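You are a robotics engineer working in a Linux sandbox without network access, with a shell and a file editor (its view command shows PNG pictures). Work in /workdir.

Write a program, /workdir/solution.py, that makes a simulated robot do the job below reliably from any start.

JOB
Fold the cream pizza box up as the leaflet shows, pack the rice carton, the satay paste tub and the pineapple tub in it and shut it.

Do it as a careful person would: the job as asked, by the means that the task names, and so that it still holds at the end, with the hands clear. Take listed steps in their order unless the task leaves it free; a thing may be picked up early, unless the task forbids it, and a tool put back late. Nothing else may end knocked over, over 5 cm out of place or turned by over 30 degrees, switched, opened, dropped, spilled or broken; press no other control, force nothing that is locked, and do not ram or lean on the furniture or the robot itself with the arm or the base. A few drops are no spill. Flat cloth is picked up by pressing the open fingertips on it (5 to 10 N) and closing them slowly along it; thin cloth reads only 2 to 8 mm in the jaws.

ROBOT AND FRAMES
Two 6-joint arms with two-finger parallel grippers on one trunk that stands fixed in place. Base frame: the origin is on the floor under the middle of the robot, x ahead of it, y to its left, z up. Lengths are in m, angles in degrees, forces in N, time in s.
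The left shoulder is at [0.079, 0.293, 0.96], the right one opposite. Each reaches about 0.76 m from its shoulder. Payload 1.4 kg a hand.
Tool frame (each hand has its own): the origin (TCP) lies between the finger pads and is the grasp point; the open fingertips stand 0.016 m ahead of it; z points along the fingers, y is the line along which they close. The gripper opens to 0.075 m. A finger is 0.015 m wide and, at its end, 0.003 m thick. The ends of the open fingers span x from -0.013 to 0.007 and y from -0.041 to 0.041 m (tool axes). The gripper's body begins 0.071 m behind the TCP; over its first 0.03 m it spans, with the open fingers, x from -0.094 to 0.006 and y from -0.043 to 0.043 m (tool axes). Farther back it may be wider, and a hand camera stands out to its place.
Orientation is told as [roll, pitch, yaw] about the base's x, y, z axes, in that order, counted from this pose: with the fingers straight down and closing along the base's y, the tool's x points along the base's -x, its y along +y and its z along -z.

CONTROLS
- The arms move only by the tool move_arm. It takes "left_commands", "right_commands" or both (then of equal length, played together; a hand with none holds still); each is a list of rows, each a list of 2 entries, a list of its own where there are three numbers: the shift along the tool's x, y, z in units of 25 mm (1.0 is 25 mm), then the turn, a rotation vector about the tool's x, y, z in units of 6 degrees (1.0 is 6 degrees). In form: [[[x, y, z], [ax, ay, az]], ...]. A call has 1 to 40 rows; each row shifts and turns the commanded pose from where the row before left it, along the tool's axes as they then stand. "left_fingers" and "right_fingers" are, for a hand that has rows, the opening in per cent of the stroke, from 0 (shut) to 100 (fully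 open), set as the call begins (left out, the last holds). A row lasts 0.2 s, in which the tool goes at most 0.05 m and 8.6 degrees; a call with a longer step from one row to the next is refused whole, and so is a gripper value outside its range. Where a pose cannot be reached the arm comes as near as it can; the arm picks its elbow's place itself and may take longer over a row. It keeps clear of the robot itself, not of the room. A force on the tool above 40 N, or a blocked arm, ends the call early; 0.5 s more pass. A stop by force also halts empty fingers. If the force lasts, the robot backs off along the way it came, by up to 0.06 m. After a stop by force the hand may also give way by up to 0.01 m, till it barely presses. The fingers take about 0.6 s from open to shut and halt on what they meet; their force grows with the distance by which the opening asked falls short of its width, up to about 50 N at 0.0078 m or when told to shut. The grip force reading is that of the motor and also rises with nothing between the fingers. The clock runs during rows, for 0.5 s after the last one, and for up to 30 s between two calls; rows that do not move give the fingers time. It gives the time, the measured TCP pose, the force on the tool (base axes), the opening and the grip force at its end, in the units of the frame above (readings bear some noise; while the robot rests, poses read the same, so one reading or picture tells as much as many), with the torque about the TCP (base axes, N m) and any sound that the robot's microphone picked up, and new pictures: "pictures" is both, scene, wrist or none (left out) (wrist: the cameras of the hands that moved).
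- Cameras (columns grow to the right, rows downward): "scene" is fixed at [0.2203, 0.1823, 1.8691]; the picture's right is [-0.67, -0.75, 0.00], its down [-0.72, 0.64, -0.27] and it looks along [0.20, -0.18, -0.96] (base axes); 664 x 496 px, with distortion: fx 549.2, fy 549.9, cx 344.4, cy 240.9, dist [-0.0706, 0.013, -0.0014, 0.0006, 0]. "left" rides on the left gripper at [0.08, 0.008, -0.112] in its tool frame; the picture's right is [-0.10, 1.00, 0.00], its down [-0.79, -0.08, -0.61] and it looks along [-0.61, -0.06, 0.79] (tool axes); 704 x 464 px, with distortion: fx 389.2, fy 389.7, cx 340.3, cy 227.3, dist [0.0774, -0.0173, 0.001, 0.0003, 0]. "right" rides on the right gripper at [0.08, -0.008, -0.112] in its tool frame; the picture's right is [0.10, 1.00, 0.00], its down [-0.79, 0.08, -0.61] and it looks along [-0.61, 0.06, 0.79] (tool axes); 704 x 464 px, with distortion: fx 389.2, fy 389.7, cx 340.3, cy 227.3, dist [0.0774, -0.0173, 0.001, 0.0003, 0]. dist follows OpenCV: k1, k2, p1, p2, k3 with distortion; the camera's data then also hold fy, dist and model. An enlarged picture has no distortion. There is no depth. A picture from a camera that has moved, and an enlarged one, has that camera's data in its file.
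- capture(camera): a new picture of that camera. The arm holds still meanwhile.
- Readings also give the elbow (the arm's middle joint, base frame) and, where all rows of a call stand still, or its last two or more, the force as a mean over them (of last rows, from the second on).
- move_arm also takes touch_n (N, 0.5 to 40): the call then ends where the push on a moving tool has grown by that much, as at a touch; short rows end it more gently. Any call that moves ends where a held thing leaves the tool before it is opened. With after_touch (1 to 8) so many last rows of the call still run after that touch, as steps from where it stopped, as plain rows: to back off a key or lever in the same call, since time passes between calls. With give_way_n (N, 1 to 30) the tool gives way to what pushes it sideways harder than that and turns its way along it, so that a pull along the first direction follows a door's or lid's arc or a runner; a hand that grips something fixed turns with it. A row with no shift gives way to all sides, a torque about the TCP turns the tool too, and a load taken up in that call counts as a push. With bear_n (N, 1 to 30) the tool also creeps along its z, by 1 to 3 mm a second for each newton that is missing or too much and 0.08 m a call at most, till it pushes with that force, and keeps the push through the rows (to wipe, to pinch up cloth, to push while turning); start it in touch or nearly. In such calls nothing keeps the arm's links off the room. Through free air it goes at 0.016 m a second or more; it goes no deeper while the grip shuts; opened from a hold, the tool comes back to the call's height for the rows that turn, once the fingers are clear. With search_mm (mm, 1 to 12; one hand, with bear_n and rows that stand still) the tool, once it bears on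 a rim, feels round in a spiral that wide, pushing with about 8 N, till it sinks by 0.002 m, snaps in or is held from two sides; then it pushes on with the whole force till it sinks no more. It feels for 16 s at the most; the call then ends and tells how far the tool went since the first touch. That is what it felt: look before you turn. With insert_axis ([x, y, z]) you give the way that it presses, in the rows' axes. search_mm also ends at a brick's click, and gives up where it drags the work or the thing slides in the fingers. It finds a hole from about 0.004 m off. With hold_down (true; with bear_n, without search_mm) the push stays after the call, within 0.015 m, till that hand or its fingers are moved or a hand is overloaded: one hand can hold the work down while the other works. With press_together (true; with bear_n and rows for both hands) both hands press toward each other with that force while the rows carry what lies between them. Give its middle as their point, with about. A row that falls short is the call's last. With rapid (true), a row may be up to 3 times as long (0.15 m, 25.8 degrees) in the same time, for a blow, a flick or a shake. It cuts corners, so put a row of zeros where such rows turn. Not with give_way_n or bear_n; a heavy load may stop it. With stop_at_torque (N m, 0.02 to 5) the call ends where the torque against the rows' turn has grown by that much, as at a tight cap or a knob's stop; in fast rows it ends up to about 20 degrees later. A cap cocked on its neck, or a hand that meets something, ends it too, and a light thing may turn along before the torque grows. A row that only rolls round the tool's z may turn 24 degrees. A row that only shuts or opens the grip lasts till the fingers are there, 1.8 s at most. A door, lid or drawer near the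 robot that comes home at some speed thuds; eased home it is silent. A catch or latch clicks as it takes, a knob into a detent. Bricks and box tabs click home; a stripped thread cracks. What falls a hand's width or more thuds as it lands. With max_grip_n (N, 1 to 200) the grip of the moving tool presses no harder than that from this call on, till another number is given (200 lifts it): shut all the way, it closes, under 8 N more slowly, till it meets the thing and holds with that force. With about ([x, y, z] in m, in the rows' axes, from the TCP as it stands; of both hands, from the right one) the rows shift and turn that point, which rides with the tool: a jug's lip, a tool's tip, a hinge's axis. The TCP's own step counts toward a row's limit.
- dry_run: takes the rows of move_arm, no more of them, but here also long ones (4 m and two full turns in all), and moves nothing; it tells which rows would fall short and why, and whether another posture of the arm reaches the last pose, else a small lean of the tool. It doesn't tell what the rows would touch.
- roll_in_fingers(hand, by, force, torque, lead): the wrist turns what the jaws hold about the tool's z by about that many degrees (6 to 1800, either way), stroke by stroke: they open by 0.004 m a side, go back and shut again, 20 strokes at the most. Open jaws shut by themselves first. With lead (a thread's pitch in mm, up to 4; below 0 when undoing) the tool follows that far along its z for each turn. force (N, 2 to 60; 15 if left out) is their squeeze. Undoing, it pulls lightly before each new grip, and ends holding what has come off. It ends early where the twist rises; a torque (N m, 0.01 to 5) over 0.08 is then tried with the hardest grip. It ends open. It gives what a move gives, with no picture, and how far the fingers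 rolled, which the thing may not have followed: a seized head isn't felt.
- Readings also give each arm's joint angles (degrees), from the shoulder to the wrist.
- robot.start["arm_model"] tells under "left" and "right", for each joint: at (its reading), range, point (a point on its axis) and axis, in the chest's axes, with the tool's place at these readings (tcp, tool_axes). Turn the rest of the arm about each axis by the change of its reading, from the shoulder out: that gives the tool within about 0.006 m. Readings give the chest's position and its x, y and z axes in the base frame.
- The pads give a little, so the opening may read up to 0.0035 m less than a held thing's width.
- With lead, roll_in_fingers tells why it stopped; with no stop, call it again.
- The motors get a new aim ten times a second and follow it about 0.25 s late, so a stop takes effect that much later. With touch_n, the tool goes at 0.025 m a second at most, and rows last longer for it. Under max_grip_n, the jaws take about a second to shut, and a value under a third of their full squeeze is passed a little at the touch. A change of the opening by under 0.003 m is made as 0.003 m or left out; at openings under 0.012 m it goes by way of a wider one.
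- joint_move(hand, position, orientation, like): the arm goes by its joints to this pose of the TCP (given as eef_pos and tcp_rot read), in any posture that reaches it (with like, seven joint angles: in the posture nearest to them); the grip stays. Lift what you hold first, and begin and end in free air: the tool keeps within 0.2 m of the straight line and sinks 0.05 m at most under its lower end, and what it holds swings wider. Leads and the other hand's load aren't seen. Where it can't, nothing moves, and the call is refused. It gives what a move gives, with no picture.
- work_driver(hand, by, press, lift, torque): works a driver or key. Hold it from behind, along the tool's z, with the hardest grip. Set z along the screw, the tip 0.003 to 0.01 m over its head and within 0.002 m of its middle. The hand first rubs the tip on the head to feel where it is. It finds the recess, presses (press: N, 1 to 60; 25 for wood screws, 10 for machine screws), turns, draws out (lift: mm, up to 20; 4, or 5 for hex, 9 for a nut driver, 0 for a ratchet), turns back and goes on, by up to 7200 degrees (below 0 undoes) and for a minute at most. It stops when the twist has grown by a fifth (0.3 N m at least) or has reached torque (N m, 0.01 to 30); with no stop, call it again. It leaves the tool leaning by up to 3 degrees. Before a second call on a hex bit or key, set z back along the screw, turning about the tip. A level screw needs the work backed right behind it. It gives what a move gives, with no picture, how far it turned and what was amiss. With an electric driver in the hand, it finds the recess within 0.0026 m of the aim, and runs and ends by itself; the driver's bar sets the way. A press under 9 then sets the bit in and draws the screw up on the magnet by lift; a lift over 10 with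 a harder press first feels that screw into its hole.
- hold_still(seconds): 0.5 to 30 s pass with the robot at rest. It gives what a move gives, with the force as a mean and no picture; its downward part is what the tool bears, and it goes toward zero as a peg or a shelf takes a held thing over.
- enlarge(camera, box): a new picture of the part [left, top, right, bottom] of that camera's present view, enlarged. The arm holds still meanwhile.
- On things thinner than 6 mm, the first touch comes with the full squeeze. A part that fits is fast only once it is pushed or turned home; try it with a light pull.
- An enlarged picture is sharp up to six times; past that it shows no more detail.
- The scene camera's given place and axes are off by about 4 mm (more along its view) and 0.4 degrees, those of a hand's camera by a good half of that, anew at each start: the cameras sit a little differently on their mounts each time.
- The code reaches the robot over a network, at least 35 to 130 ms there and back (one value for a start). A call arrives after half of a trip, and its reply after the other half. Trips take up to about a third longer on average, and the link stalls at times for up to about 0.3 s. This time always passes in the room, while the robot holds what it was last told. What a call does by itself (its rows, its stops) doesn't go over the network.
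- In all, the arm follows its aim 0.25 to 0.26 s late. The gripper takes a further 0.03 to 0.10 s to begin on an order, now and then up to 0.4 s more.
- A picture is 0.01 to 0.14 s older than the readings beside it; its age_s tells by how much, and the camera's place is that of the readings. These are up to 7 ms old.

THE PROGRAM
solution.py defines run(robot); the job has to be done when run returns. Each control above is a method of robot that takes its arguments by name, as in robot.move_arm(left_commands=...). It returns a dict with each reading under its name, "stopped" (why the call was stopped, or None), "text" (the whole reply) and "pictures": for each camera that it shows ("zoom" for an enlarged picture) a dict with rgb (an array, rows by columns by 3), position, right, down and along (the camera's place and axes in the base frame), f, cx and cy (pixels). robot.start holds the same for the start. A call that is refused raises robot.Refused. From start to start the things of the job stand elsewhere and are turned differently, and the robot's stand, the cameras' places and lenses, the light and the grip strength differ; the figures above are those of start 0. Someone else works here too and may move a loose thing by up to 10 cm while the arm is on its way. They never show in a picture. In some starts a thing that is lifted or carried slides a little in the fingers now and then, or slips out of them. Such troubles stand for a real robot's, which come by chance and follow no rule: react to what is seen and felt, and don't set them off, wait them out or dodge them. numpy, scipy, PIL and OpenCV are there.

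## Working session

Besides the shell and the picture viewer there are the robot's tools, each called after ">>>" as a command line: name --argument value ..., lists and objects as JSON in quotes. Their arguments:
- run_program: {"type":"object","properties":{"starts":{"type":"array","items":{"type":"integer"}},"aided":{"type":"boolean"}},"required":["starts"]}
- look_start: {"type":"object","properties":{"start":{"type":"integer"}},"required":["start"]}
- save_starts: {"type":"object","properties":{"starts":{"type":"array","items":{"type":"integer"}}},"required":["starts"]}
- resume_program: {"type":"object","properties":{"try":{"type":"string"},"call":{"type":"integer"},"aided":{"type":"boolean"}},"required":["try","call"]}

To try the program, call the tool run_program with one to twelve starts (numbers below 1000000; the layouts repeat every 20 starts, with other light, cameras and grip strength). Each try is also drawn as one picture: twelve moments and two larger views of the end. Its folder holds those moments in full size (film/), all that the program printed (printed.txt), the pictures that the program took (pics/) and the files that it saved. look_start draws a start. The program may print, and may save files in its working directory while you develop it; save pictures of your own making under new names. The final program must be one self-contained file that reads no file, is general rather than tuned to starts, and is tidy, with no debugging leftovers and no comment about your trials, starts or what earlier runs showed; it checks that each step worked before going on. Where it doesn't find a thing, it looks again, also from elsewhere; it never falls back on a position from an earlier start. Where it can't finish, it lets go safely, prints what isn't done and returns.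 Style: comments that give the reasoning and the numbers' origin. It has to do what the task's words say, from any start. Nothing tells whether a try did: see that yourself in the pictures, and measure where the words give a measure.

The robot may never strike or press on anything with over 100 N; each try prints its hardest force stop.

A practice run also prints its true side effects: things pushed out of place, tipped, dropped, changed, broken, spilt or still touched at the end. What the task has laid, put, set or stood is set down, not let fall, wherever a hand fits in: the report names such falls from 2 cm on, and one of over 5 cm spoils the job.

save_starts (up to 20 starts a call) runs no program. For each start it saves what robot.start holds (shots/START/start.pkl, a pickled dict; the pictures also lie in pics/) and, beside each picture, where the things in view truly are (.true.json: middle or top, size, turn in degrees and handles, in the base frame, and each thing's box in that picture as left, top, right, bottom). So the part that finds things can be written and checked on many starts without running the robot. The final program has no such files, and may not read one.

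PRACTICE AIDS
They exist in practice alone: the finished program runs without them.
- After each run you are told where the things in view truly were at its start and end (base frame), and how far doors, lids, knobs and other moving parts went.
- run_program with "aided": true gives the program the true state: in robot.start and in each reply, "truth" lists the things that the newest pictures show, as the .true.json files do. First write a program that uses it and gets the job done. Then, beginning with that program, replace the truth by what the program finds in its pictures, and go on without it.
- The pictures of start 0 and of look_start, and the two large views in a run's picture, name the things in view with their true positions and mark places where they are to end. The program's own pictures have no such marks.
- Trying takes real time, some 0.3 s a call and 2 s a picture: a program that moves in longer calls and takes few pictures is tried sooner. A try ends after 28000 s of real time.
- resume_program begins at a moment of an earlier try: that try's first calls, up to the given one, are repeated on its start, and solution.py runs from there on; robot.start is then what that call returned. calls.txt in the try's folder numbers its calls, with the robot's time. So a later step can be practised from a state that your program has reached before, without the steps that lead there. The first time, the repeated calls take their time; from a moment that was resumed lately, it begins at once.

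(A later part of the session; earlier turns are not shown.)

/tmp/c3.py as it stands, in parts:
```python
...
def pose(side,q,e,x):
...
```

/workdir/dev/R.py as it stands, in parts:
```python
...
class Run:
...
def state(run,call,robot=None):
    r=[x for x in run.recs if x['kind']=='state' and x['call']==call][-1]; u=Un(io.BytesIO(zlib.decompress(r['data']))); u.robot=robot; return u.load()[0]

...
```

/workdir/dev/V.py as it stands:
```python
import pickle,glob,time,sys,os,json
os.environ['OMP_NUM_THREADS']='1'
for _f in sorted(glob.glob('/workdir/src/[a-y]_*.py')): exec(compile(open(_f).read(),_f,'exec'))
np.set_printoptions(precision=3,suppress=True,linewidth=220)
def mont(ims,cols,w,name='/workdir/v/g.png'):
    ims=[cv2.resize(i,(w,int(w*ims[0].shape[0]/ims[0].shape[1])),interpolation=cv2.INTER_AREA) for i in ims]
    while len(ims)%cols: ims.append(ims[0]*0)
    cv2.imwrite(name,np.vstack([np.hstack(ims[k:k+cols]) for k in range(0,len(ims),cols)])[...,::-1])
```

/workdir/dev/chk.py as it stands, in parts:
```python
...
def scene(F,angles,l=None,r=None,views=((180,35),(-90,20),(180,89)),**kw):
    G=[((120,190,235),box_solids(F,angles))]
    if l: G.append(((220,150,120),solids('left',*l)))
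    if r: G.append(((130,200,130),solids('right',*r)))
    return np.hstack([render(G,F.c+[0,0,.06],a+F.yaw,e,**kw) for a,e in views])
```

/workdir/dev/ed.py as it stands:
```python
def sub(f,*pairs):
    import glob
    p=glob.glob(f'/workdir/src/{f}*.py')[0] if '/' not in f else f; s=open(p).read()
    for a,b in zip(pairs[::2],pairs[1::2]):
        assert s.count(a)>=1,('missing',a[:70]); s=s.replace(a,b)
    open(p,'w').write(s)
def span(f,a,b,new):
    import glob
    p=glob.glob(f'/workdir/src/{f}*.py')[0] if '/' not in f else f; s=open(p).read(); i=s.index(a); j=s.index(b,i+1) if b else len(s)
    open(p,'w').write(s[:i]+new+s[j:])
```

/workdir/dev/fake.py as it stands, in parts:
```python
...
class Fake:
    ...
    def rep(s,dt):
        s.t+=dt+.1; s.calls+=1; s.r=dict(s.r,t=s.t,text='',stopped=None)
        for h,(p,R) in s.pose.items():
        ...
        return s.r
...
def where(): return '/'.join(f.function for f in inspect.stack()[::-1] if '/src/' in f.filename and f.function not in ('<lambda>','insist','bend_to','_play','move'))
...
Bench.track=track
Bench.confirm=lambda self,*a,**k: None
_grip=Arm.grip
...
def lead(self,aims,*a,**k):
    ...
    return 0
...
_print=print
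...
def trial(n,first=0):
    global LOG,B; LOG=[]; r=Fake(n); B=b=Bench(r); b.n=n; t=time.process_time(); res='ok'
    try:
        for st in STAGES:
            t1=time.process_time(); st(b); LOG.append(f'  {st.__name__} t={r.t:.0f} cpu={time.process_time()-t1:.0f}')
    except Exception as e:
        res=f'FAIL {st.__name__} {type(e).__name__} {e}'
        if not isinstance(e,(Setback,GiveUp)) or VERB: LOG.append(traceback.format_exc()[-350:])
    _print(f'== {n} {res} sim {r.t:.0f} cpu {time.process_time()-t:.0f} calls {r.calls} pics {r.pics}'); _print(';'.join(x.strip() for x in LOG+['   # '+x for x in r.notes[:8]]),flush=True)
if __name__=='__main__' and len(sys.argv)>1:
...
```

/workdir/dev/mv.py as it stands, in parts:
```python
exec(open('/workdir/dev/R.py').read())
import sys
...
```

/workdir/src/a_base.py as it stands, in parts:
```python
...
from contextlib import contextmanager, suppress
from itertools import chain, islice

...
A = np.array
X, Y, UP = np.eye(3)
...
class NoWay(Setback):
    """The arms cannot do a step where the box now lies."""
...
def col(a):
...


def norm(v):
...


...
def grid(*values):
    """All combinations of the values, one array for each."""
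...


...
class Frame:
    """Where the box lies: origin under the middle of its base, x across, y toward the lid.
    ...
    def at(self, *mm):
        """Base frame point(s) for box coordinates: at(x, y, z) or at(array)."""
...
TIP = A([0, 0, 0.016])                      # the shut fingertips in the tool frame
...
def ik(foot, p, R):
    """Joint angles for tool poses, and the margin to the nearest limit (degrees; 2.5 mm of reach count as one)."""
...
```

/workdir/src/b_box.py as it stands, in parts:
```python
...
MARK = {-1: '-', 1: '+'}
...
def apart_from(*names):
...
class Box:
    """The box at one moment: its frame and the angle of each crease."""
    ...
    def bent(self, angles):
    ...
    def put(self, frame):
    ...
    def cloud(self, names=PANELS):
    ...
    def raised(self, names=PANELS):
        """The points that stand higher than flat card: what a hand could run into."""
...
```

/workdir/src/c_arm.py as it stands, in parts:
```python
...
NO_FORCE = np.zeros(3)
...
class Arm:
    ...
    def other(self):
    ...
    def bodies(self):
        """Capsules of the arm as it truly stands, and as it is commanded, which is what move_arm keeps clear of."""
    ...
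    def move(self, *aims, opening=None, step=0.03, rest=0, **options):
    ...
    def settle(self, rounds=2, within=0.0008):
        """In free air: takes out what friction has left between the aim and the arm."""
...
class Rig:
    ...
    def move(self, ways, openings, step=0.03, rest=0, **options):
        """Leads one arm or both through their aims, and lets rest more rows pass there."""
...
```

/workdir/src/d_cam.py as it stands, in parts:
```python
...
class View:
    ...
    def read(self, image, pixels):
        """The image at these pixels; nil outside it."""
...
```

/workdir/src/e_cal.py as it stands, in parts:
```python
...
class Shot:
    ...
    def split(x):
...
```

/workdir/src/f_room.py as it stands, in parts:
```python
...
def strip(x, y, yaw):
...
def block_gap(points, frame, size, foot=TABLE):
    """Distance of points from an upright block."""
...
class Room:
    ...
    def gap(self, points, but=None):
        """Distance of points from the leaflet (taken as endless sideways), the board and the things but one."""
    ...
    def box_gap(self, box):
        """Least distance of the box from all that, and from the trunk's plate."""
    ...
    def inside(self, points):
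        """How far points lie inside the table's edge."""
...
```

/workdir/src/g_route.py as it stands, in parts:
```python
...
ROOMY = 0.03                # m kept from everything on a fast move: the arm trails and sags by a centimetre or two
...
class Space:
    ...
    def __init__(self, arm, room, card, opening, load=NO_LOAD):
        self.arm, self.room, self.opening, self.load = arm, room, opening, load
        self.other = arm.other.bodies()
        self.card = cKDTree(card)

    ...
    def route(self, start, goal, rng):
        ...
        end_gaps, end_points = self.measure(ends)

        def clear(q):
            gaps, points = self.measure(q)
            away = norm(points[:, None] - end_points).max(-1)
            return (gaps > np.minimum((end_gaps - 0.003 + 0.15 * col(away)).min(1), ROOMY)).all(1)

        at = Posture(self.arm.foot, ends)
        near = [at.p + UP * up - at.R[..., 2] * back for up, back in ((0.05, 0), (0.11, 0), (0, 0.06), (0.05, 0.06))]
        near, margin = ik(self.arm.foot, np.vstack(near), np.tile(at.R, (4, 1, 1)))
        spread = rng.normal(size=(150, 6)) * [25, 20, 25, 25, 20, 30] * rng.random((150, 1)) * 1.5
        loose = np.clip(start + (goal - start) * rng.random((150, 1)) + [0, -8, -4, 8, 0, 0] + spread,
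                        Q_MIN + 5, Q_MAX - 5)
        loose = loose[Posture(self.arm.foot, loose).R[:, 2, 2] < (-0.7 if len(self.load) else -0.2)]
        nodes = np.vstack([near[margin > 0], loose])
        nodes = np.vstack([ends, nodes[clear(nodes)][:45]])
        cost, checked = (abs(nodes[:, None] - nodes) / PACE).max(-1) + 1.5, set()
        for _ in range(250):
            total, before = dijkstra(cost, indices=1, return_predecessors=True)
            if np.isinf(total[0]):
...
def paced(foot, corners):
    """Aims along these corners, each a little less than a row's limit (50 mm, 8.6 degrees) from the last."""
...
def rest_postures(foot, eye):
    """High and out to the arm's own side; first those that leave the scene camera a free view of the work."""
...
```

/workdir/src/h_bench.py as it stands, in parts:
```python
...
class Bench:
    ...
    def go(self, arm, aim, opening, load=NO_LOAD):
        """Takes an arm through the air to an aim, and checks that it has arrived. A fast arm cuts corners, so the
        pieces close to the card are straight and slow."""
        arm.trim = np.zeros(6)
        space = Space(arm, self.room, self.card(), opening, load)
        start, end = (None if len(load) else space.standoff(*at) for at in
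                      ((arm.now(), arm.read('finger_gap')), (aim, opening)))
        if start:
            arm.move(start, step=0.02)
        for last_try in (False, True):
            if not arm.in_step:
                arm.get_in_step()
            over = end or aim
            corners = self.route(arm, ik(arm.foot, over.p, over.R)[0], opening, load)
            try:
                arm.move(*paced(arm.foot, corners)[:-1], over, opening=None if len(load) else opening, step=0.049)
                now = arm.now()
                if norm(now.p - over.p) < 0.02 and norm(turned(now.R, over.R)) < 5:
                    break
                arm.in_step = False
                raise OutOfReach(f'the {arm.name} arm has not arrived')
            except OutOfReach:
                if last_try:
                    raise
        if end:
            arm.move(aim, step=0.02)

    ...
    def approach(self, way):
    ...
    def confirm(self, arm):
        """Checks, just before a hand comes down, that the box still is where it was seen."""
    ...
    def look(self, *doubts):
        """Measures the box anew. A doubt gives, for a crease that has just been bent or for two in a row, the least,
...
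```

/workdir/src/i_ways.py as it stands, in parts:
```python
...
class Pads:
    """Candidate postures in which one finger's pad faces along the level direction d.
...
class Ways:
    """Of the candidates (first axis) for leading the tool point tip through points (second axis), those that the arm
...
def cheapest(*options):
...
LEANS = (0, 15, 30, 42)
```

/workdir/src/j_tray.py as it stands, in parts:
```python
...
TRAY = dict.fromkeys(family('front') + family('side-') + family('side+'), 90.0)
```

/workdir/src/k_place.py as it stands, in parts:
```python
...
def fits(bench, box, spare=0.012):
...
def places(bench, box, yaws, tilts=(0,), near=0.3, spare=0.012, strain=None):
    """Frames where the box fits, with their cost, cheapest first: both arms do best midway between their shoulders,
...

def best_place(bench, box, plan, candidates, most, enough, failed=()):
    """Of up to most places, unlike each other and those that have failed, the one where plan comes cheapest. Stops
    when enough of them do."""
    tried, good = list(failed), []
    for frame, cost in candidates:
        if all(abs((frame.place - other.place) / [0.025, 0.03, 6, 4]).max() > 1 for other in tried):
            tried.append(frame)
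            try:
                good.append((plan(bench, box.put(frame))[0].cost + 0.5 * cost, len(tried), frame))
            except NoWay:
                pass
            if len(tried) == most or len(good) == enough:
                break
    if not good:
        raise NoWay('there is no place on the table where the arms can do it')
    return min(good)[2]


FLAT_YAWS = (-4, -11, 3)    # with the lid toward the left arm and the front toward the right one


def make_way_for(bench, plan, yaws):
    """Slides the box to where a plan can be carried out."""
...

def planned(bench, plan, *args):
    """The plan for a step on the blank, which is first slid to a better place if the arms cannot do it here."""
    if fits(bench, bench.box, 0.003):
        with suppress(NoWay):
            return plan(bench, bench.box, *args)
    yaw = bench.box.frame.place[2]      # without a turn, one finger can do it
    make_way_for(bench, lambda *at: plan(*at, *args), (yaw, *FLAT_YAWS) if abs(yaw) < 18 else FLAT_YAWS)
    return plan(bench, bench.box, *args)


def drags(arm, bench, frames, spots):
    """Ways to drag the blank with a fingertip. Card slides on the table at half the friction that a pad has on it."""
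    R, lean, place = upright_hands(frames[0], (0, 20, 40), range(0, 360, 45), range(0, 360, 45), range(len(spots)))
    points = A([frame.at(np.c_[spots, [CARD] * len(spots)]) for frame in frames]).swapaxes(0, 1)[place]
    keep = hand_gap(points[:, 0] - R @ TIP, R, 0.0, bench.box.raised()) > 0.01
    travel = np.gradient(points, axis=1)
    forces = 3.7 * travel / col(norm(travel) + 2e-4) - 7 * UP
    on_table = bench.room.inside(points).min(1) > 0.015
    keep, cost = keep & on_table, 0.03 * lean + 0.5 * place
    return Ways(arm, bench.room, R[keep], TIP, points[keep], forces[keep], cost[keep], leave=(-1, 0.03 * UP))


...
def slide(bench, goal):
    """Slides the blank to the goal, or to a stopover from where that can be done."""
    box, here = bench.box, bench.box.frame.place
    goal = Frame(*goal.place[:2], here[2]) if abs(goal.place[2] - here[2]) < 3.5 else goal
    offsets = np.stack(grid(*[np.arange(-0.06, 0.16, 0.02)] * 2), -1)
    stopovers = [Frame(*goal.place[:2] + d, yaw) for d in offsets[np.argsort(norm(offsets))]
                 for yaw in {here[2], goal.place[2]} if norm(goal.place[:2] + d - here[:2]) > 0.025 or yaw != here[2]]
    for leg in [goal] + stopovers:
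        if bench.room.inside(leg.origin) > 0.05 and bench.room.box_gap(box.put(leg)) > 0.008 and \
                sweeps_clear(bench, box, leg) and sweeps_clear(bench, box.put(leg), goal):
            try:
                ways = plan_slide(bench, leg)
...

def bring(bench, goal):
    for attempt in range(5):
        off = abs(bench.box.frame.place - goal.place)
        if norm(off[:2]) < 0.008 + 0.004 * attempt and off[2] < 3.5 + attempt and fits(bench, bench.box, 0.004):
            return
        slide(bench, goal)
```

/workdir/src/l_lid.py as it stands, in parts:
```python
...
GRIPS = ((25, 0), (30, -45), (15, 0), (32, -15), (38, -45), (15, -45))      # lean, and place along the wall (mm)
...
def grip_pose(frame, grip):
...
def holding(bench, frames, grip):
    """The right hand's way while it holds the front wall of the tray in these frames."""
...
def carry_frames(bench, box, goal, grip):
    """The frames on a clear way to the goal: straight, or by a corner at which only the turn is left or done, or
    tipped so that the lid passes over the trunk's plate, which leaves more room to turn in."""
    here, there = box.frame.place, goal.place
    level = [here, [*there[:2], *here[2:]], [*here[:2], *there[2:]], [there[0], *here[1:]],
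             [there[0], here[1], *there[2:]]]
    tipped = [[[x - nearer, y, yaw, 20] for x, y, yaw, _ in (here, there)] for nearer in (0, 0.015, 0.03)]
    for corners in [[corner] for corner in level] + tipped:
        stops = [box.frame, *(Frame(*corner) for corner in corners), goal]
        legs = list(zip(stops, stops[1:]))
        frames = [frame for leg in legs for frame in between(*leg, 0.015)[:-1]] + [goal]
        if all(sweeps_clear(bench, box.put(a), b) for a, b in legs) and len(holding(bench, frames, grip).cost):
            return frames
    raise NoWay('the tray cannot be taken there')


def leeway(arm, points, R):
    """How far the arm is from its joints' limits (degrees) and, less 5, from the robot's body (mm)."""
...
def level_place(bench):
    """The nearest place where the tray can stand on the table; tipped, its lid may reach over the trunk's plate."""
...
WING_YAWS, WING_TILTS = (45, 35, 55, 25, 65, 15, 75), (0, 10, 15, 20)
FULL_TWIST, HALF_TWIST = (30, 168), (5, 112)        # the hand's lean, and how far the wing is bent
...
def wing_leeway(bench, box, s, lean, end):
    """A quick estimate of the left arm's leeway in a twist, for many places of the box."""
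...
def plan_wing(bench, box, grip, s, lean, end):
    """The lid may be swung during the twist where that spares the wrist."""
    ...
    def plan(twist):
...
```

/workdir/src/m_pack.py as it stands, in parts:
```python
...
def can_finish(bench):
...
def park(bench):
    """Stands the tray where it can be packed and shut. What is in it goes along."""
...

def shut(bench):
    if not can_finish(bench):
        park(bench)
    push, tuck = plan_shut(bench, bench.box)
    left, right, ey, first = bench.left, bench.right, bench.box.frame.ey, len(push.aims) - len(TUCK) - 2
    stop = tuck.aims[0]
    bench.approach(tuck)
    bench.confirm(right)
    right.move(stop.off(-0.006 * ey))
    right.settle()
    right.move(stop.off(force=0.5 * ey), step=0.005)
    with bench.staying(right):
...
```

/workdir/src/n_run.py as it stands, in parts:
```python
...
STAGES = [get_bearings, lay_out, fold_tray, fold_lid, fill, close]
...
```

```bash
cd /workdir && cat > /tmp/e1.py <<'E'
exec(open('/workdir/dev/ed.py').read())
sub('a_','from itertools import chain, islice','from itertools import chain, islice, tee')
span('k_','def best_place(','FLAT_YAWS =','''def best_place(bench, box, plan, candidates, most, enough, failed=()):
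    """Of up to most places, unlike each other and those that have failed, the one where plan comes cheapest. Stops
    when enough of them do. If none does, room is short, and the places between them are tried."""
    tried, good = list(failed), []
    for unlike, offers in zip((1, 0.3), tee(candidates)):
        for frame, cost in offers:
            if all(abs((frame.place - other.place) / [0.025, 0.03, 6, 4]).max() > unlike for other in tried):
                tried.append(frame)
                with suppress(NoWay):
                    good.append((plan(bench, box.put(frame))[0].cost + 0.5 * cost, len(tried), frame))
                if len(tried) >= most / unlike or len(good) == enough:
                    break
        if good:
            return min(good)[2]
    raise NoWay('there is no place on the table where the arms can do it')


''')
span('k_','def planned(','def drags(','''def planned(bench, plan, *args):
    """The plan for a step on the blank, which is first slid to a better place if the arms cannot do it here. A turn
    comes out only roughly, so a second and third shift may be needed."""
    for _ in range(3):
        if fits(bench, bench.box, 0.003):
            with suppress(NoWay):
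                return plan(bench, bench.box, *args)
        yaw = bench.box.frame.place[2]      # without a turn, one finger can do it
        yaws = [yaw] * int(abs(yaw) < 18) + [other for other in FLAT_YAWS if abs(other - yaw) >= LEAST_TURN]
        make_way_for(bench, lambda *at: plan(*at, *args), yaws)
    return plan(bench, bench.box, *args)


''')
sub('k_','''FLAT_YAWS = (-4, -11, 3)    # with the lid toward the left arm and the front toward the right one
''','''FLAT_YAWS = (-4, -11, 3, 7)     # with the lid toward the left arm and the front toward the right one
LEAST_TURN = 3.5                # degrees; two fingertips do not turn the blank more exactly
''','abs(goal.place[2] - here[2]) < 3.5','abs(goal.place[2] - here[2]) < LEAST_TURN')
span('k_','def bring(',None,'''def bring(bench, goal):
    for attempt in range(5):
        slide(bench, goal)
        off = abs(bench.box.frame.place - goal.place)
        if norm(off[:2]) < 0.008 + 0.004 * attempt and off[2] < LEAST_TURN + attempt and fits(bench, bench.box, 0.004):
            return
''')
# low, slow carrying
sub('g_','''        self.other = arm.other.bodies()
''','''        self.margin = 0.018 if len(load) else ROOMY     # a thing is carried slowly and low, in case it slips
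        self.other = arm.other.bodies()
''','(end_gaps - 0.003 + 0.15 * col(away)).min(1), ROOMY)','(end_gaps - 0.003 + 0.15 * col(away)).min(1), self.margin)',
'''        near = [at.p + UP * up - at.R[..., 2] * back for up, back in ((0.05, 0), (0.11, 0), (0, 0.06), (0.05, 0.06))]
        near, margin = ik(self.arm.foot, np.vstack(near), np.tile(at.R, (4, 1, 1)))
''','''        near = [at.p + UP * up - at.R[..., 2] * back
                for up, back in ((0.02, 0), (0.05, 0), (0.11, 0), (0, 0.06), (0.05, 0.06))]
        near, margin = ik(self.arm.foot, np.vstack(near), np.tile(at.R, (len(near), 1, 1)))
''')
sub('h_','''                arm.move(*paced(arm.foot, corners)[:-1], over, opening=None if len(load) else opening, step=0.049)
''','''                arm.move(*paced(arm.foot, corners)[:-1], over,
                         **dict(step=0.023) if len(load) else dict(step=0.049, opening=opening))
''')
sub('m_','''def shut(bench):
    if not can_finish(bench):
        park(bench)
''','''def spread_sides(bench):
    """The wings have a millimetre of play, and an ear that is clamped in the front wall may hold its side 2 degrees
    inward. So each side is nudged outward, from the gap between the things; it gives only till its ear meets the
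    wall's top, and then the box slides a little."""
    for s in (1, -1):
        box, out = bench.box, s * bench.box.frame.ex
        pads, points = Pads(out, 0.0, (0,), LEANS), box.frame.at([(s * 63, 5, 37), (s * 77.5, 5, 37)])
        with suppress(NoWay):
            way = cheapest(*(Ways(arm, bench.room, pads.R, TIP, points, A([NO_FORCE, 2.5 * out]), 0.05 * pads.lean,
                                  card=box.raised(apart_from('side' + MARK[s]))) for arm in bench.arms))
            bench.approach(way)
            bench.confirm(way.arm)
            way.arm.settle()
            way.arm.move(way.aims[0], step=0.01)
            way.arm.move(way.aims[1], step=0.004)
            way.arm.lead(way.aims[1:], 0.002, most=6)
            way.arm.move(way.aims[0], way.exit, step=0.015)
    bench.look()


def shut(bench):
    if not can_finish(bench):
        park(bench)
    spread_sides(bench)
''')
E
python3 /tmp/e1.py && grep -n "class NoWay" -A2 src/*.py && grep -n "FLAT_YAWS" src/*.py | cut -c1-160; (timeout 500 python3 dev/fake.py 6 4 9 2 | cut -c1-900) & (timeout 500 python3 dev/fake.py 1 0 16 18 | cut -c1-900); wait
```

```text
src/a_base.py:42:class NoWay(Setback):
src/a_base.py-43-    """The arms cannot do a step where the box now lies."""
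src/a_base.py-44-
src/k_place.py:57:FLAT_YAWS = (-4, -11, 3, 7)     # with the lid toward the left arm and the front toward the right one
src/k_place.py:74:        yaws = [yaw] * int(abs(yaw) < 18) + [other for other in FLAT_YAWS if abs(other - yaw) >= LEAST_TURN]
src/n_run.py:69:        bring(bench, next(places(bench, bench.box, FLAT_YAWS, spare=0.018))[0])
== 1 ok sim 1032 cpu 44 calls 546 pics 102
get_bearings t=45 cpu=1;slide [390, 193, 35, 0];slide [390, 193, -4, 0];lay_out t=139 cpu=3;fold_tray t=670 cpu=18;carry [400, 105, 9, 0];carry [400, 55, 55, 10];wing+ -> 88 cost 1.1 grip (25, 0);carry [430, 68, 35, 20];wing- -> 88 cost 2.3 grip (25, 0);carry [400, 105, 9, 0];fold_lid t=879 cpu=16;fill t=946 cpu=3;close t=1032 cpu=3
== 0 ok sim 1084 cpu 48 calls 561 pics 105
get_bearings t=45 cpu=1;slide [440, 180, -4, 0];lay_out t=114 cpu=2;slide [430, 168, 3, 0];fold_tray t=683 cpu=23;carry [410, 68, 9, 0];carry [410, 42, 55, 10];wing+ -> 88 cost 1.1 grip (25, 0);carry [410, 55, 35, 20];wing- -> 88 cost 2.0 grip (25, 0);carry [410, 80, 0, 0];carry [410, 68, 9, 0];fold_lid t=924 cpu=16;fill t=993 cpu=3;close t=1084 cpu=3
== 16 ok sim 1058 cpu 56 calls 566 pics 105
get_bearings t=49 cpu=1;slide [350, 230, -4, 0];lay_out t=113 cpu=2;slide [380, 130, -4, 0];slide [380, 130, -11, 0];fold_tray t=667 cpu=24;carry [380, 143, 9, 0];carry [420, 55, 55, 10];wing+ -> 88 cost 1.2 grip (25, 0);carry [410, 55, 35, 20];wing- -> 88 cost 2.0 grip (25, 0);carry [420, 80, 18, 0];fold_lid t=881 cpu=18;fill t=953 cpu=4;close t=1058 cpu=6
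== 18 ok sim 1070 cpu 48 calls 574 pics 108
get_bearings t=45 cpu=1;slide [420, 243, 19, 0];slide [420, 243, -4, 0];lay_out t=128 cpu=3;slide [410, 143, -11, 0];fold_tray t=682 cpu=22;carry [390, 55, 9, 0];carry [390, 18, 55, 15];wing+ -> 88 cost 1.0 grip (25, 0);carry [390, 55, 35, 20];wing- -> 88 cost 2.6 grip (25, 0);carry [390, 55, 0, 0];carry [390, 55, 9, 0];fold_lid t=901 cpu=15;fill t=973 cpu=2;close t=1070 cpu=5
== 6 ok sim 1162 cpu 87 calls 630 pics 126
get_bearings t=44 cpu=1;slide [330, 243, 28, 0];slide [350, 243, -4, 0];lay_out t=126 cpu=3;slide [330, 243, -11, 0];slide [370, 243, 3, 0];slide [350, 155, 3, 0];fold_tray t=704 cpu=32;carry [370, 143, 18, 0];carry [370, 180, 45, 15];wing+ -> 57 cost 1.8 grip (25, 0);carry [380, 155, 55, 15];wing+ -> 88 cost 5.8 grip (25, 0);carry [390, 218, 15, 0];carry [380, 168, 65, 20];wing- -> 57 cost 2.7 grip (30, -45);wing- -> 88 cost 4.6 grip (30, -45);carry [370, 143, 18, 0];fold_lid t=1009 cpu=45;fill t=1073 cpu=3;close t=1162 cpu=3
== 4 ok sim 1068 cpu 53 calls 560 pics 102
get_bearings t=53 cpu=1;slide [370, 130, -4, 0];lay_out t=113 cpu=2;! folding the side+: no clear way for the right arm @fold_tray;! folding the side+: no clear way for the right arm @fold_tray;fold_tray t=665 cpu=22;carry [380, 55, 9, 0];carry [380, 42, 65, 15];wing+ -> 88 cost 1.0 grip (25, 0);carry [400, 42, 35, 15];wing- -> 88 cost 1.1 grip (25, 0);carry [390, 55, 0, 0];carry [390, 55, 18, 0];fold_lid t=901 cpu=18;fill t=968 cpu=3;close t=1068 cpu=6;# fold_tray/back_off arms -0.001;# fold_tray/back_off arms -0.001;# fold_tray/back_off/grip/push arms -0.001;# fold_tray/back_off arms -0.049;# fold_tray/raise_side/held_down/approach/make_room/rest/go arms -0.049
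== 9 ok sim 1048 cpu 50 calls 552 pics 102
get_bearings t=43 cpu=1;slide [370, 155, -4, 0];lay_out t=106 cpu=2;fold_tray t=632 cpu=19;carry [380, 68, 9, 0];carry [370, 118, 65, 15];wing+ -> 88 cost 6.1 grip (25, 0);carry [380, 68, 35, 20];wing- -> 88 cost 2.4 grip (25, 0);carry [380, 80, 18, 0];carry [380, 68, 9, 0];fold_lid t=880 cpu=20;fetch [380, 68, 9, 0];fill t=961 cpu=4;close t=1048 cpu=3
== 2 ok sim 1021 cpu 47 calls 547 pics 99
get_bearings t=53 cpu=1;slide [380, 68, 3, 0];lay_out t=123 cpu=2;fold_tray t=638 cpu=19;carry [400, 42, 55, 10];wing+ -> 88 cost 1.1 grip (25, 0);carry [400, 42, 35, 15];wing- -> 88 cost 1.1 grip (25, 0);carry [390, 55, 0, 0];carry [390, 55, 9, 0];fold_lid t=856 cpu=17;fill t=927 cpu=4;close t=1021 cpu=4
```

```bash
cd /workdir && cat > dev/fake2.py <<'E'
# fake harness from the measured room and arm errors of a real run: fake2.py RUN [RUN...]
import sys
ARGS=sys.argv[1:]; sys.argv=sys.argv[:1]
src=open('/workdir/dev/R.py').read().split('\n',2)[2]
exec(open('/workdir/dev/fake.py').read()); exec(src)
for name in ARGS:
    r=Run(name); n=int(name.split('start')[1])%20; f=Fake(n); LOG=[]
    calls=[x['call'] for x in r.recs if x['kind']=='state']; c=sorted(set(calls))[1]
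    b=state(r,c,f); b.n=n; b.rests={arm: rest_postures(arm.told, b.scene.position) for arm in b.arms}
    for arm in b.arms: f.pose[arm.name]=arm.command
    b.rig.reply=f.rep(0); res='ok'; t=time.process_time()
    try:
        for st in STAGES[1:]: st(b); LOG.append(f'{st.__name__} t={f.t:.0f}')
    except Exception as e:
        res=f'FAIL {st.__name__} {e!r}'
        if not isinstance(e,(Setback,GiveUp)): LOG.append(traceback.format_exc()[-500:])
    _print('==',name,res,f'cpu {time.process_time()-t:.0f}'); _print(';'.join(x.strip() for x in LOG+['   # '+x for x in f.notes[:4]]),flush=True)
E
ls runs | grep -E "_start(6|26)$" | tr '\n' ' '; (timeout 550 python3 dev/fake2.py 103_start26 | cut -c1-1500) & (timeout 550 python3 dev/fake2.py 102_start6 | cut -c1-1500); wait
```

```text
059_start6 089_start6 098_start6 099_start6 102_start6 103_start26 == 102_start6 FAIL fold_lid AttributeError("'Dummy' object has no attribute 'card'") cpu 59
slide [340, 243, -4, 0];lay_out t=65;slide [360, 268, 3, 0];slide [320, 243, -11, 0];slide [370, 243, 3, 0];slide [340, 230, 3, 0];slide [350, 143, 3, 0];fold_tray t=688;carry [370, 143, 18, 0];carry [370, 180, 45, 15];wing+ -> 57 cost 2.0 grip (25, 0);! folding the wing+: there is no place for the tray where the arms can do it @fold_lid;carry [370, 180, 45, 15];h
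    self.search()
    ~~~~~~~~~~~^^
  File "/workdir/src/h_bench.py", line 307, in search
    far = self.box if self.grip else seek_box([self.take()], self.box, 45, 0.2)[0]
                                     ~~~~~~~~^^^^^^^^^^^^^^^^^^^^^^^^^^^^^^^^^^
  File "/workdir/src/f_room.py", line 55, in seek_box
    signals = [chart.read(view, 1.0 * view.card - view.table, level) for view in views]
                                      ^^^^^^^^^
AttributeError: 'Dummy' object has no attribute 'card'
== 103_start26 FAIL fold_lid AttributeError("'Dummy' object has no attribute 'card'") cpu 63
slide [330, 243, -4, 0];lay_out t=76;slide [350, 268, 3, 0];slide [330, 230, 3, 0];slide [360, 243, 3, 0];slide [330, 243, -4, 0];slide [330, 230, 3, 0];slide [340, 155, 3, 0];fold_tray t=759;carry [380, 155, 18, 0];carry [360, 180, 45, 20];wing+ -> 57 cost 2.9 grip (25, 0);! folding the wing+: there is no place for the tray where the arms can do it @fold_lid;carry [360, 180, 15, 0];h
    self.search()
    ~~~~~~~~~~~^^
  File "/workdir/src/h_bench.py", line 307, in search
    far = self.box if self.grip else seek_box([self.take()], self.box, 45, 0.2)[0]
                                     ~~~~~~~~^^^^^^^^^^^^^^^^^^^^^^^^^^^^^^^^^^
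  File "/workdir/src/f_room.py", line 55, in seek_box
    signals = [chart.read(view, 1.0 * view.card - view.table, level) for view in views]
                                      ^^^^^^^^^
AttributeError: 'Dummy' object has no attribute 'card'
```

```bash
cd /workdir && cat > /tmp/w6.py <<'E'
import sys
ARGS=sys.argv[1:]; sys.argv=sys.argv[:1]
src=open('/workdir/dev/R.py').read().split('\n',2)[2]
exec(open('/workdir/dev/fake.py').read()); exec(src)
r=Run(ARGS[0]); f=Fake(6); LOG=[]
c=sorted(set(x['call'] for x in r.recs if x['kind']=='state'))[2]
b=state(r,c,f); s=int(ARGS[1])
base=Box(Frame(.37,.18,45,15),dict(TRAY,back=30,lid=0)).bent({'wing+':57} if s>0 else {'wing+':88,'wing-':57})
print=_print
sp=A(grid(np.arange(.30,.46,.01),np.arange(0.0,.36,.02),(15,25,35,45,55,65,75,85),(0,5,10,15,20,25,30)))
F=Frame(*sp)
lw=wing_leeway(b,base.put(F),s,*FULL_TWIST)
rw=np.max([leeway(b.right,*grip_pose(F,g)) for g in GRIPS],0)
ok=np.flatnonzero((lw>6)&(rw>6)); print(len(sp.T),(lw>6).sum(),len(ok))
rows=[]
for i in ok:
    bx=base.put(Frame(*sp[:,i])); pts=bx.cloud()
    g=b.room.gap(pts).min(); t=block_gap(pts, Frame(0, 0, 0), A([0.33, 0.9, 0.07]), 0.8).min(); ins=b.room.inside(bx.frame.origin)
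    if min(g,t)>-0.002: rows.append((min(g,t),g,t,ins,lw[i],rw[i],*sp[:,i]))
rows.sort(reverse=True); print(len(rows))
for row in rows[:40]:
    res=[]
    for g in GRIPS:
        try: res.append(f'{plan_wing(b,base.put(Frame(*row[6:])),g,s,*FULL_TWIST)[0].cost:.1f}')
        except NoWay as e: res.append('-')
    print(' '.join(f'{v*1000:.0f}' for v in row[1:4]),f'lw {row[4]:.0f} rw {row[5]:.0f}',A(row[6:]),*res)
E
(python3 /tmp/w6.py 103_start26 1 > /tmp/a.txt) & (python3 /tmp/w6.py 103_start26 -1 > /tmp/b.txt); wait; head -34 /tmp/a.txt; head -24 /tmp/b.txt
```

```text
17136 2891 2238
126
29 40 229 lw 7 rw 9 [ 0.36  0.14 85.   20.  ] - - - - - -
27 23 236 lw 12 rw 12 [ 0.37  0.14 85.   15.  ] - - - - - -
22 30 246 lw 14 rw 9 [ 0.38  0.14 85.   15.  ] - - - - - -
22 29 228 lw 7 rw 26 [ 0.36  0.14 75.   20.  ] - 6.2 - 8.0 5.1 -
22 48 238 lw 10 rw 9 [ 0.37  0.12 85.   20.  ] - - - - - -
21 36 238 lw 8 rw 23 [ 0.37  0.14 75.   20.  ] - - - - 4.1 -
20 36 239 lw 6 rw 19 [ 0.37  0.16 75.   20.  ] - - - - 4.7 -
19 40 228 lw 9 rw 13 [ 0.36  0.12 85.   20.  ] - - - - - -
18 30 245 lw 15 rw 13 [ 0.38  0.12 85.   15.  ] - - - - - -
17 55 246 lw 11 rw 9 [ 0.38  0.1  85.   20.  ] - - - - - -
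24 16 226 lw 9 rw 16 [ 0.36  0.14 85.   15.  ] - - - - - -
16 23 235 lw 13 rw 16 [ 0.37  0.12 85.   15.  ] - - - - - -
15 36 237 lw 10 rw 26 [ 0.37  0.12 75.   20.  ] - - - - 4.2 -
15 32 218 lw 7 rw 17 [ 0.35  0.12 85.   20.  ] - - - - - -
15 29 238 lw 6 rw 39 [ 0.37  0.14 65.   20.  ] - 3.9 - 4.0 4.0 -
14 37 254 lw 15 rw 13 [ 0.39  0.1  85.   15.  ] - - - - - -
14 37 255 lw 16 rw 9 [ 0.39  0.12 85.   15.  ] - - - - - -
14 48 236 lw 10 rw 13 [ 0.37  0.1  85.   20.  ] - - - - - -
13 20 245 lw 14 rw 29 [ 0.38  0.12 75.   15.  ] - 4.4 - - 4.1 -
13 44 247 lw 11 rw 23 [ 0.38  0.12 75.   20.  ] - - - - - -
13 16 225 lw 12 rw 20 [ 0.36  0.12 85.   15.  ] - - - - - -
21 13 237 lw 7 rw 24 [ 0.37  0.16 75.   15.  ] - - - - - -
20 13 238 lw 9 rw 20 [ 0.37  0.18 75.   15.  ] - - - - 5.3 -
19 13 239 lw 8 rw 15 [ 0.37  0.2  75.   15.  ] - - - - 4.9 -
18 13 240 lw 7 rw 10 [ 0.37  0.22 75.   15.  ] - - - - 6.9 -
13 20 246 lw 10 rw 25 [ 0.38  0.14 75.   15.  ] - - - - - -
12 44 248 lw 9 rw 19 [ 0.38  0.14 75.   20.  ] - - - - - -
12 30 244 lw 14 rw 16 [ 0.38  0.1  85.   15.  ] - - - - - -
12 20 247 lw 12 rw 21 [ 0.38  0.16 75.   15.  ] - 8.4 - - 5.7 -
11 29 227 lw 8 rw 30 [ 0.36  0.12 75.   20.  ] - 4.9 - - 5.1 -
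11 13 235 lw 8 rw 32 [ 0.37  0.12 75.   15.  ] - - - - - -
11 44 249 lw 7 rw 15 [ 0.38  0.16 75.   20.  ] - - - - - -
17136 3248 2640
110
22 19 236 lw 8 rw 28 [ 0.37  0.14 75.   15.  ] - 4.1 - 5.9 3.6 -
21 19 237 lw 8 rw 24 [ 0.37  0.16 75.   15.  ] - 6.0 - - 4.3 -
20 19 238 lw 8 rw 20 [ 0.37  0.18 75.   15.  ] - - - - 5.0 -
19 19 239 lw 8 rw 15 [ 0.37  0.2  75.   15.  ] - - - - 5.8 -
18 19 240 lw 8 rw 10 [ 0.37  0.22 75.   15.  ] - - - - 8.2 -
15 18 236 lw 11 rw 43 [ 0.37  0.14 65.   15.  ] - 2.6 - 2.7 2.8 -
14 18 237 lw 10 rw 39 [ 0.37  0.16 65.   15.  ] - 4.7 - 4.8 4.8 -
13 27 245 lw 8 rw 29 [ 0.38  0.12 75.   15.  ] - 3.8 - - 3.6 -
13 18 238 lw 9 rw 34 [ 0.37  0.18 65.   15.  ] - 3.9 - 5.3 4.1 -
13 27 246 lw 9 rw 25 [ 0.38  0.14 75.   15.  ] - 4.8 - - 3.4 -
30 12 227 lw 7 rw 27 [ 0.36  0.16 75.   15.  ] - 4.7 - 6.6 3.9 -
29 12 228 lw 7 rw 23 [ 0.36  0.18 75.   15.  ] - 7.4 - - 5.2 -
28 12 229 lw 7 rw 18 [ 0.36  0.2  75.   15.  ] - - - - 5.6 -
27 12 230 lw 6 rw 13 [ 0.36  0.22 75.   15.  ] - - - - 8.2 -
19 12 226 lw 7 rw 32 [ 0.36  0.14 75.   15.  ] - 3.7 - 5.2 3.9 -
12 18 239 lw 8 rw 29 [ 0.37  0.2  65.   15.  ] - 7.0 - 9.3 6.7 -
13 12 255 lw 10 rw 12 [ 0.39  0.14 85.   10.  ] - - - - - -
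12 12 254 lw 8 rw 16 [ 0.39  0.12 85.   10.  ] - - - - - -
12 12 256 lw 11 rw 8 [ 0.39  0.16 85.   10.  ] - - - - - -
12 27 247 lw 9 rw 21 [ 0.38  0.16 75.   15.  ] - 6.0 - - 3.3 -
11 19 235 lw 7 rw 32 [ 0.37  0.12 75.   15.  ] - 3.6 - 4.7 3.8 -
11 27 248 lw 9 rw 16 [ 0.38  0.18 75.   15.  ] - - - - 4.9 -
```

```bash
cd /workdir && cat > /tmp/w7.py <<'E'
import sys
ARGS=sys.argv[1:]; sys.argv=sys.argv[:1]
src=open('/workdir/dev/R.py').read().split('\n',2)[2]
exec(open('/workdir/dev/fake.py').read()); exec(src)
r=Run(ARGS[0]); f=Fake(6); LOG=[]
c=sorted(set(x['call'] for x in r.recs if x['kind']=='state'))[2]
b=state(r,c,f); s=1
base=Box(Frame(.36,.18,45,20),dict(TRAY,back=30,lid=0)).bent({'wing+':57}); b.box=base; b.grip=GRIPS[0]; b.held_at=base.frame
print=_print
lp=level_place(b); print('level',lp.place)
for g in GRIPS:
    start=b.held_at if g==b.grip else lp; box=base.put(start); res=[]
    def strain(frames):
        margin = np.minimum(leeway(b.right, *grip_pose(frames, g)),wing_leeway(b,box.put(frames),s,*FULL_TWIST))
        return np.where(margin > 6, 0.6 * np.maximum(22 - margin, 0), np.inf)
    print(g,'holding',len(holding(b,[start],g).cost))
    for fr,cost in places(b,box,WING_YAWS,WING_TILTS,0.1,strain=strain):
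        try: plan_wing(b,box.put(fr),g,s,*FULL_TWIST); a='P'
        except NoWay: a='-'
        try: carry_frames(b,box,fr,g); a+='C'
        except NoWay: a+='-'
        res.append(f'{(fr.place*[100,100,1,1]).round().astype(int).tolist()}{a}'.replace(' ',''))
    print('  ',len(res),*res[:40])
E
python3 /tmp/w7.py 103_start26
```

```text
level [ 0.36  0.18 15.    0.  ]
(25, 0) holding 1
   0
(30, -45) holding 0
   15 [38,12,75,15]P- [38,12,75,20]-- [38,13,75,15]-- [37,12,75,20]-- [38,13,75,20]-- [38,14,75,15]-- [37,13,75,20]-- [37,13,65,20]P- [36,13,75,20]P- [37,14,75,20]-- [37,17,75,15]-- [36,14,75,20]P- [35,13,75,20]P- [37,16,75,20]-- [37,18,75,15]--
(15, 0) holding 1
   0
(32, -15) holding 1
   9 [38,12,75,15]-- [37,12,75,20]-- [38,13,75,15]-- [37,13,65,20]P- [36,13,75,20]-- [37,13,75,20]-- [38,14,75,15]-- [36,14,75,20]P- [35,13,75,20]P-
(38, -45) holding 0
   19 [38,12,75,15]P- [38,12,75,20]-- [38,13,75,15]-- [37,12,75,20]P- [38,13,75,20]-- [38,14,75,15]-- [37,13,75,20]P- [37,13,65,20]P- [36,13,75,20]P- [37,14,75,20]P- [37,17,75,15]-- [36,14,75,20]P- [37,18,75,15]P- [35,13,75,20]P- [37,16,75,20]P- [37,19,75,15]P- [37,20,75,15]P- [37,22,75,15]P- [37,23,75,15]P-
(15, -45) holding 1
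   0
```

```bash
cd /workdir && cat > /tmp/w8.py <<'E'
import sys
ARGS=sys.argv[1:]; sys.argv=sys.argv[:1]
src=open('/workdir/dev/R.py').read().split('\n',2)[2]
exec(open('/workdir/dev/fake.py').read()); exec(src)
r=Run(ARGS[0]); f=Fake(6); LOG=[]
c=sorted(set(x['call'] for x in r.recs if x['kind']=='state'))[2]
b=state(r,c,f); s=1
base=Box(Frame(.36,.18,45,20),dict(TRAY,back=30,lid=0)).bent({'wing+':57})
print=_print
xs=np.arange(.32,.42,.01)
for y in (.12,.16,.2):
  for tilt in (0,10,20,25):
    print('y',y,'tilt',tilt)
    for yaw in range(5,86,10):
        row=[]
        for x in xs:
            fr=Frame(x,y,yaw,tilt); g=b.room.box_gap(base.put(fr))
            row.append('   .  ' if g<.008 else ''.join(str(k) if len(holding(b,[fr],gr).cost) else '-' for k,gr in enumerate(GRIPS)))
        if any('.' not in c for c in row): print(f'{yaw:3d}',*row)
E
python3 /tmp/w8.py 103_start26
```

```text
y 0.12 tilt 0
y 0.12 tilt 10
 85    .      .      .      .      .      .      .   ------    .      .  
y 0.12 tilt 20
 75    .      .      .      .   -1--4- ----4- ------    .      .      .  
 85    .   -1-34- ----4- ------ ------ ------ ------ ------    .      .  
y 0.12 tilt 25
 75    .      .      .   ----4- ------ ------ ------    .      .      .  
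 85    .   ------ ------ ------ ------ ------ ------ ------    .      .  
y 0.16 tilt 0
  5 --2--- 0-2--- 0-2--- 0-2--- 0-23-5 0-23-5 0-23-5 0123-5 012345    .  
 15    .      .      .   0-23-5 0-23-5 0123-5 012345 012345    .      .  
y 0.16 tilt 10
  5 --2--- 0-2--- 0-2--- 0-2--- 0-23-5 0-23-5 0-23-5 0123-5 012345    .  
 15    .      .   0-23-5 0-23-5 0123-5 0123-5 012345 012345    .      .  
 25    .      .      .      .      .   012345 012345    .      .      .  
 85    .      .      .      .      .      .      .   ------    .      .  
y 0.16 tilt 20
  5 --2--- 0-2--- 0-2--- 0-2--- 0-23-5 0-23-5 0-23-5 0123-5 012345    .  
 15 0-2--- 0-2--5 0-23-5 0-23-5 0123-5 0123-5 0-23-- 012345    .      .  
 25    .      .   0123-5 012345 0-23-- 012345 0-2345    .      .      .  
 35    .      .      .   0-2345 0-23-5    .      .      .      .      .  
 45    .      .      .      .      .   01-3-5    .      .      .      .  
 55    .      .      .   01-345 01-345 -1-345    .      .      .      .  
 65    .      .      .   -1-34- -1-34- -1-34-    .      .      .      .  
 75    .      .   -1-34- -1--4- -1--4- ----4- ------    .      .      .  
 85 ----4- ----4- ----4- ------ ------ ------ ------ ------    .      .  
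y 0.16 tilt 25
  5 --2--- 0-2--- 0-2--- 0-2--- 0-23-5 0-23-5 0-23-5 0123-5 012345    .  
 15 0-2--- 0-23-5 0-23-5 0-23-5 0123-5 0-23-- 0-23-- 012345    .      .  
 25 0-23-5 0123-5 012345 0-23-- 0-23-- 012345 0-2345    .      .      .  
 35 012345 0-23-5 0-23-- 0-23-5 0-23-5    .      .      .      .      .  
 45    .   0-23-5 0-23-5    .      .   ---3-5    .      .      .      .  
 55    .      .      .   01-345 -1-345 -1-34-    .      .      .      .  
 65 01-345 -1-34- -1-34- -1-34- -1--4- -1--4-    .      .      .      .  
 75 -1-34- -1-34- -1--4- ----4- ------ ------    .      .      .      .  
 85 ----4- ------ ------ ------ ------ ------ ------    .      .      .  
y 0.2 tilt 0
  5 --2--- 0-2--- 0-2--- 0-2--- 0-23-5 0-23-5 0--3-5 01-3-5 01-345    .  
 15    .      .      .   0-23-5 0-23-5 01-3-5 01-345 01-345    .      .  
y 0.2 tilt 10
  5 --2--- 0-2--- 0-2--- 0-2--- 0-23-5 0-23-5 0-23-5 0123-5 012345    .  
 15    .      .   0-23-5 0-23-5 0123-5 0123-5 012345 012345    .      .  
 25    .      .      .      .      .   012345 012345    .      .      .  
 85    .      .      .      .      .      .      .   ------    .      .  
y 0.2 tilt 20
  5 --2--- 0-2--- 0-2--- 0-2--- 0-23-5 0-23-5 0-23-5 0123-5 012345    .  
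 15 0-2--- 0-2--5 0-23-5 0-23-5 0123-5 012345 012345 012345    .      .  
 25    .      .   0123-5 012345 012345 012345 012345    .      .      .  
 35    .      .      .   012345 012345 01-345    .      .      .      .  
 45    .      .      .   01-345 01-345 01-345    .      .      .      .  
 55    .      .      .   -1-34- -1-34- -1-34-    .      .      .      .  
 65    .      .      .   -1-34- -1-34- -1--4-    .      .      .      .  
 75    .      .   ----4- ----4- ----4- ----4- ------    .      .      .  
 85 ----4- ------ ------ ------ ------ ------ ------ ------    .      .  
y 0.2 tilt 25
  5 --2--- 0-2--- 0-2--- 0-2--- 0-23-5 0-23-5 0-23-5 0123-5 012345    .  
 15 0-2--- 0-23-5 0-23-5 0-23-5 0123-5 012345 012345 012345    .      .  
 25 0-23-5 0123-5 012345 012345 012345 012345 012345    .      .      .  
 35 012345 012345 012345 012345 012345 01-345    .      .      .      .  
 45    .   01-345 01-345 01-345 01-345    .      .      .      .      .  
 55    .   01-345 01-34- -1-34- -1-34-    .      .      .      .      .  
 65 -1-34- -1-34- -1-34- -1-34- -1--4- ----4-    .      .      .      .  
 75 -1--4- ----4- ----4- ----4- ----4- ------    .      .      .      .  
 85 ------ ------ ------ ------ ------ ------ ------    .      .      .  
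```

```bash
cd /workdir && cat > /tmp/e2.py <<'E'
exec(open('/workdir/dev/ed.py').read())
sub('l_','''    tipped = [[[x - nearer, y, yaw, 20] for x, y, yaw, _ in (here, there)] for nearer in (0, 0.015, 0.03)]
''','''    tipped = [[[x - nearer, y + aside, yaw, 20] for x, y, yaw, _ in (here, there)]
              for aside in (0, 0.04, 0.08) for nearer in (0, 0.015, 0.03)]
''','''tipped so that the lid passes over the trunk's plate, which leaves more room to turn in."""''','''tipped so that the lid passes over the trunk's plate, and farther from the board, to have more room to turn in."""''')
sub('/workdir/dev/fake.py','Bench.confirm=lambda','Bench.search=lambda self: None\nBench.confirm=lambda')
E
python3 /tmp/e2.py; (timeout 550 python3 dev/fake2.py 103_start26 099_start6| cut -c1-1200) & (timeout 550 python3 dev/fake2.py 102_start6 101_start9| cut -c1-1200); wait
```

```text
== 102_start6 ok cpu 95
slide [340, 243, -4, 0];lay_out t=65;slide [360, 268, 3, 0];slide [320, 243, -11, 0];slide [370, 243, 3, 0];slide [340, 230, 3, 0];slide [350, 143, 3, 0];fold_tray t=688;carry [370, 143, 18, 0];carry [370, 155, 55, 15];wing+ -> 57 cost 2.0 grip (25, 0);wing+ -> 88 cost 4.9 grip (25, 0);carry [370, 155, 55, 15];! folding the wing-: no clear way for the left arm @fold_lid;carry [370, 155, 55, 15];carry [370, 168, 65, 20];wing- -> 57 cost 5.4 grip (30, -45);carry [370, 143, 65, 15];wing- -> 88 cost 2.9 grip (30, -45);carry [370, 143, 18, 0];fold_lid t=981;fill t=1056;close t=1140
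== 101_start9 ok cpu 50
slide [360, 168, -4, 0];lay_out t=62;fold_tray t=564;carry [380, 68, 9, 0];carry [400, 55, 55, 10];wing+ -> 88 cost 1.2 grip (25, 0);carry [390, 68, 35, 20];wing- -> 88 cost 2.6 grip (25, 0);carry [390, 68, 0, 0];carry [390, 68, 9, 0];fold_lid t=788;fetch [390, 68, 9, 0];fill t=864;close t=950
== 103_start26 ok cpu 112
slide [330, 243, -4, 0];lay_out t=76;slide [350, 268, 3, 0];slide [330, 230, 3, 0];slide [360, 243, 3, 0];slide [330, 243, -4, 0];slide [330, 230, 3, 0];slide [340, 155, 3, 0];fold_tray t=759;carry [380, 155, 18, 0];carry [360, 155, 55, 20];wing+ -> 57 cost 1.9 grip (25, 0);carry [360, 155, 15, 0];carry [370, 130, 65, 20];wing+ -> 88 cost 4.0 grip (32, -15);! folding the wing-: there is no place for the tray where the arms can do it @fold_lid;carry [370, 168, 65, 20];wing- -> 57 cost 4.8 grip (30, -45);carry [380, 118, 75, 15];wing- -> 88 cost 3.7 grip (30, -45);carry [380, 180, 18, 0];fold_lid t=1114;fill t=1192;close t=1292
== 099_start6 ok cpu 98
slide [340, 243, -4, 0];lay_out t=65;slide [360, 268, 3, 0];slide [320, 243, -11, 0];slide [370, 243, 3, 0];slide [340, 230, 3, 0];slide [350, 143, 3, 0];fold_tray t=687;carry [370, 143, 18, 0];carry [370, 155, 55, 15];wing+ -> 57 cost 2.0 grip (25, 0);wing+ -> 88 cost 4.9 grip (25, 0);carry [370, 155, 55, 15];! folding the wing-: no clear way for the left arm @fold_lid;carry [370, 155, 55, 15];carry [370, 168, 65, 20];wing- -> 57 cost 5.3 grip (30, -45);carry [370, 143, 65, 15];wing- -> 88 cost 2.9 grip (30, -45);carry [370, 143, 18, 0];fold_lid t=980;fill t=1054;close t=1139
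```

```bash
cd /workdir && cp -r src bak/src_105 && dev/mk
```

```text
3105 lines
```

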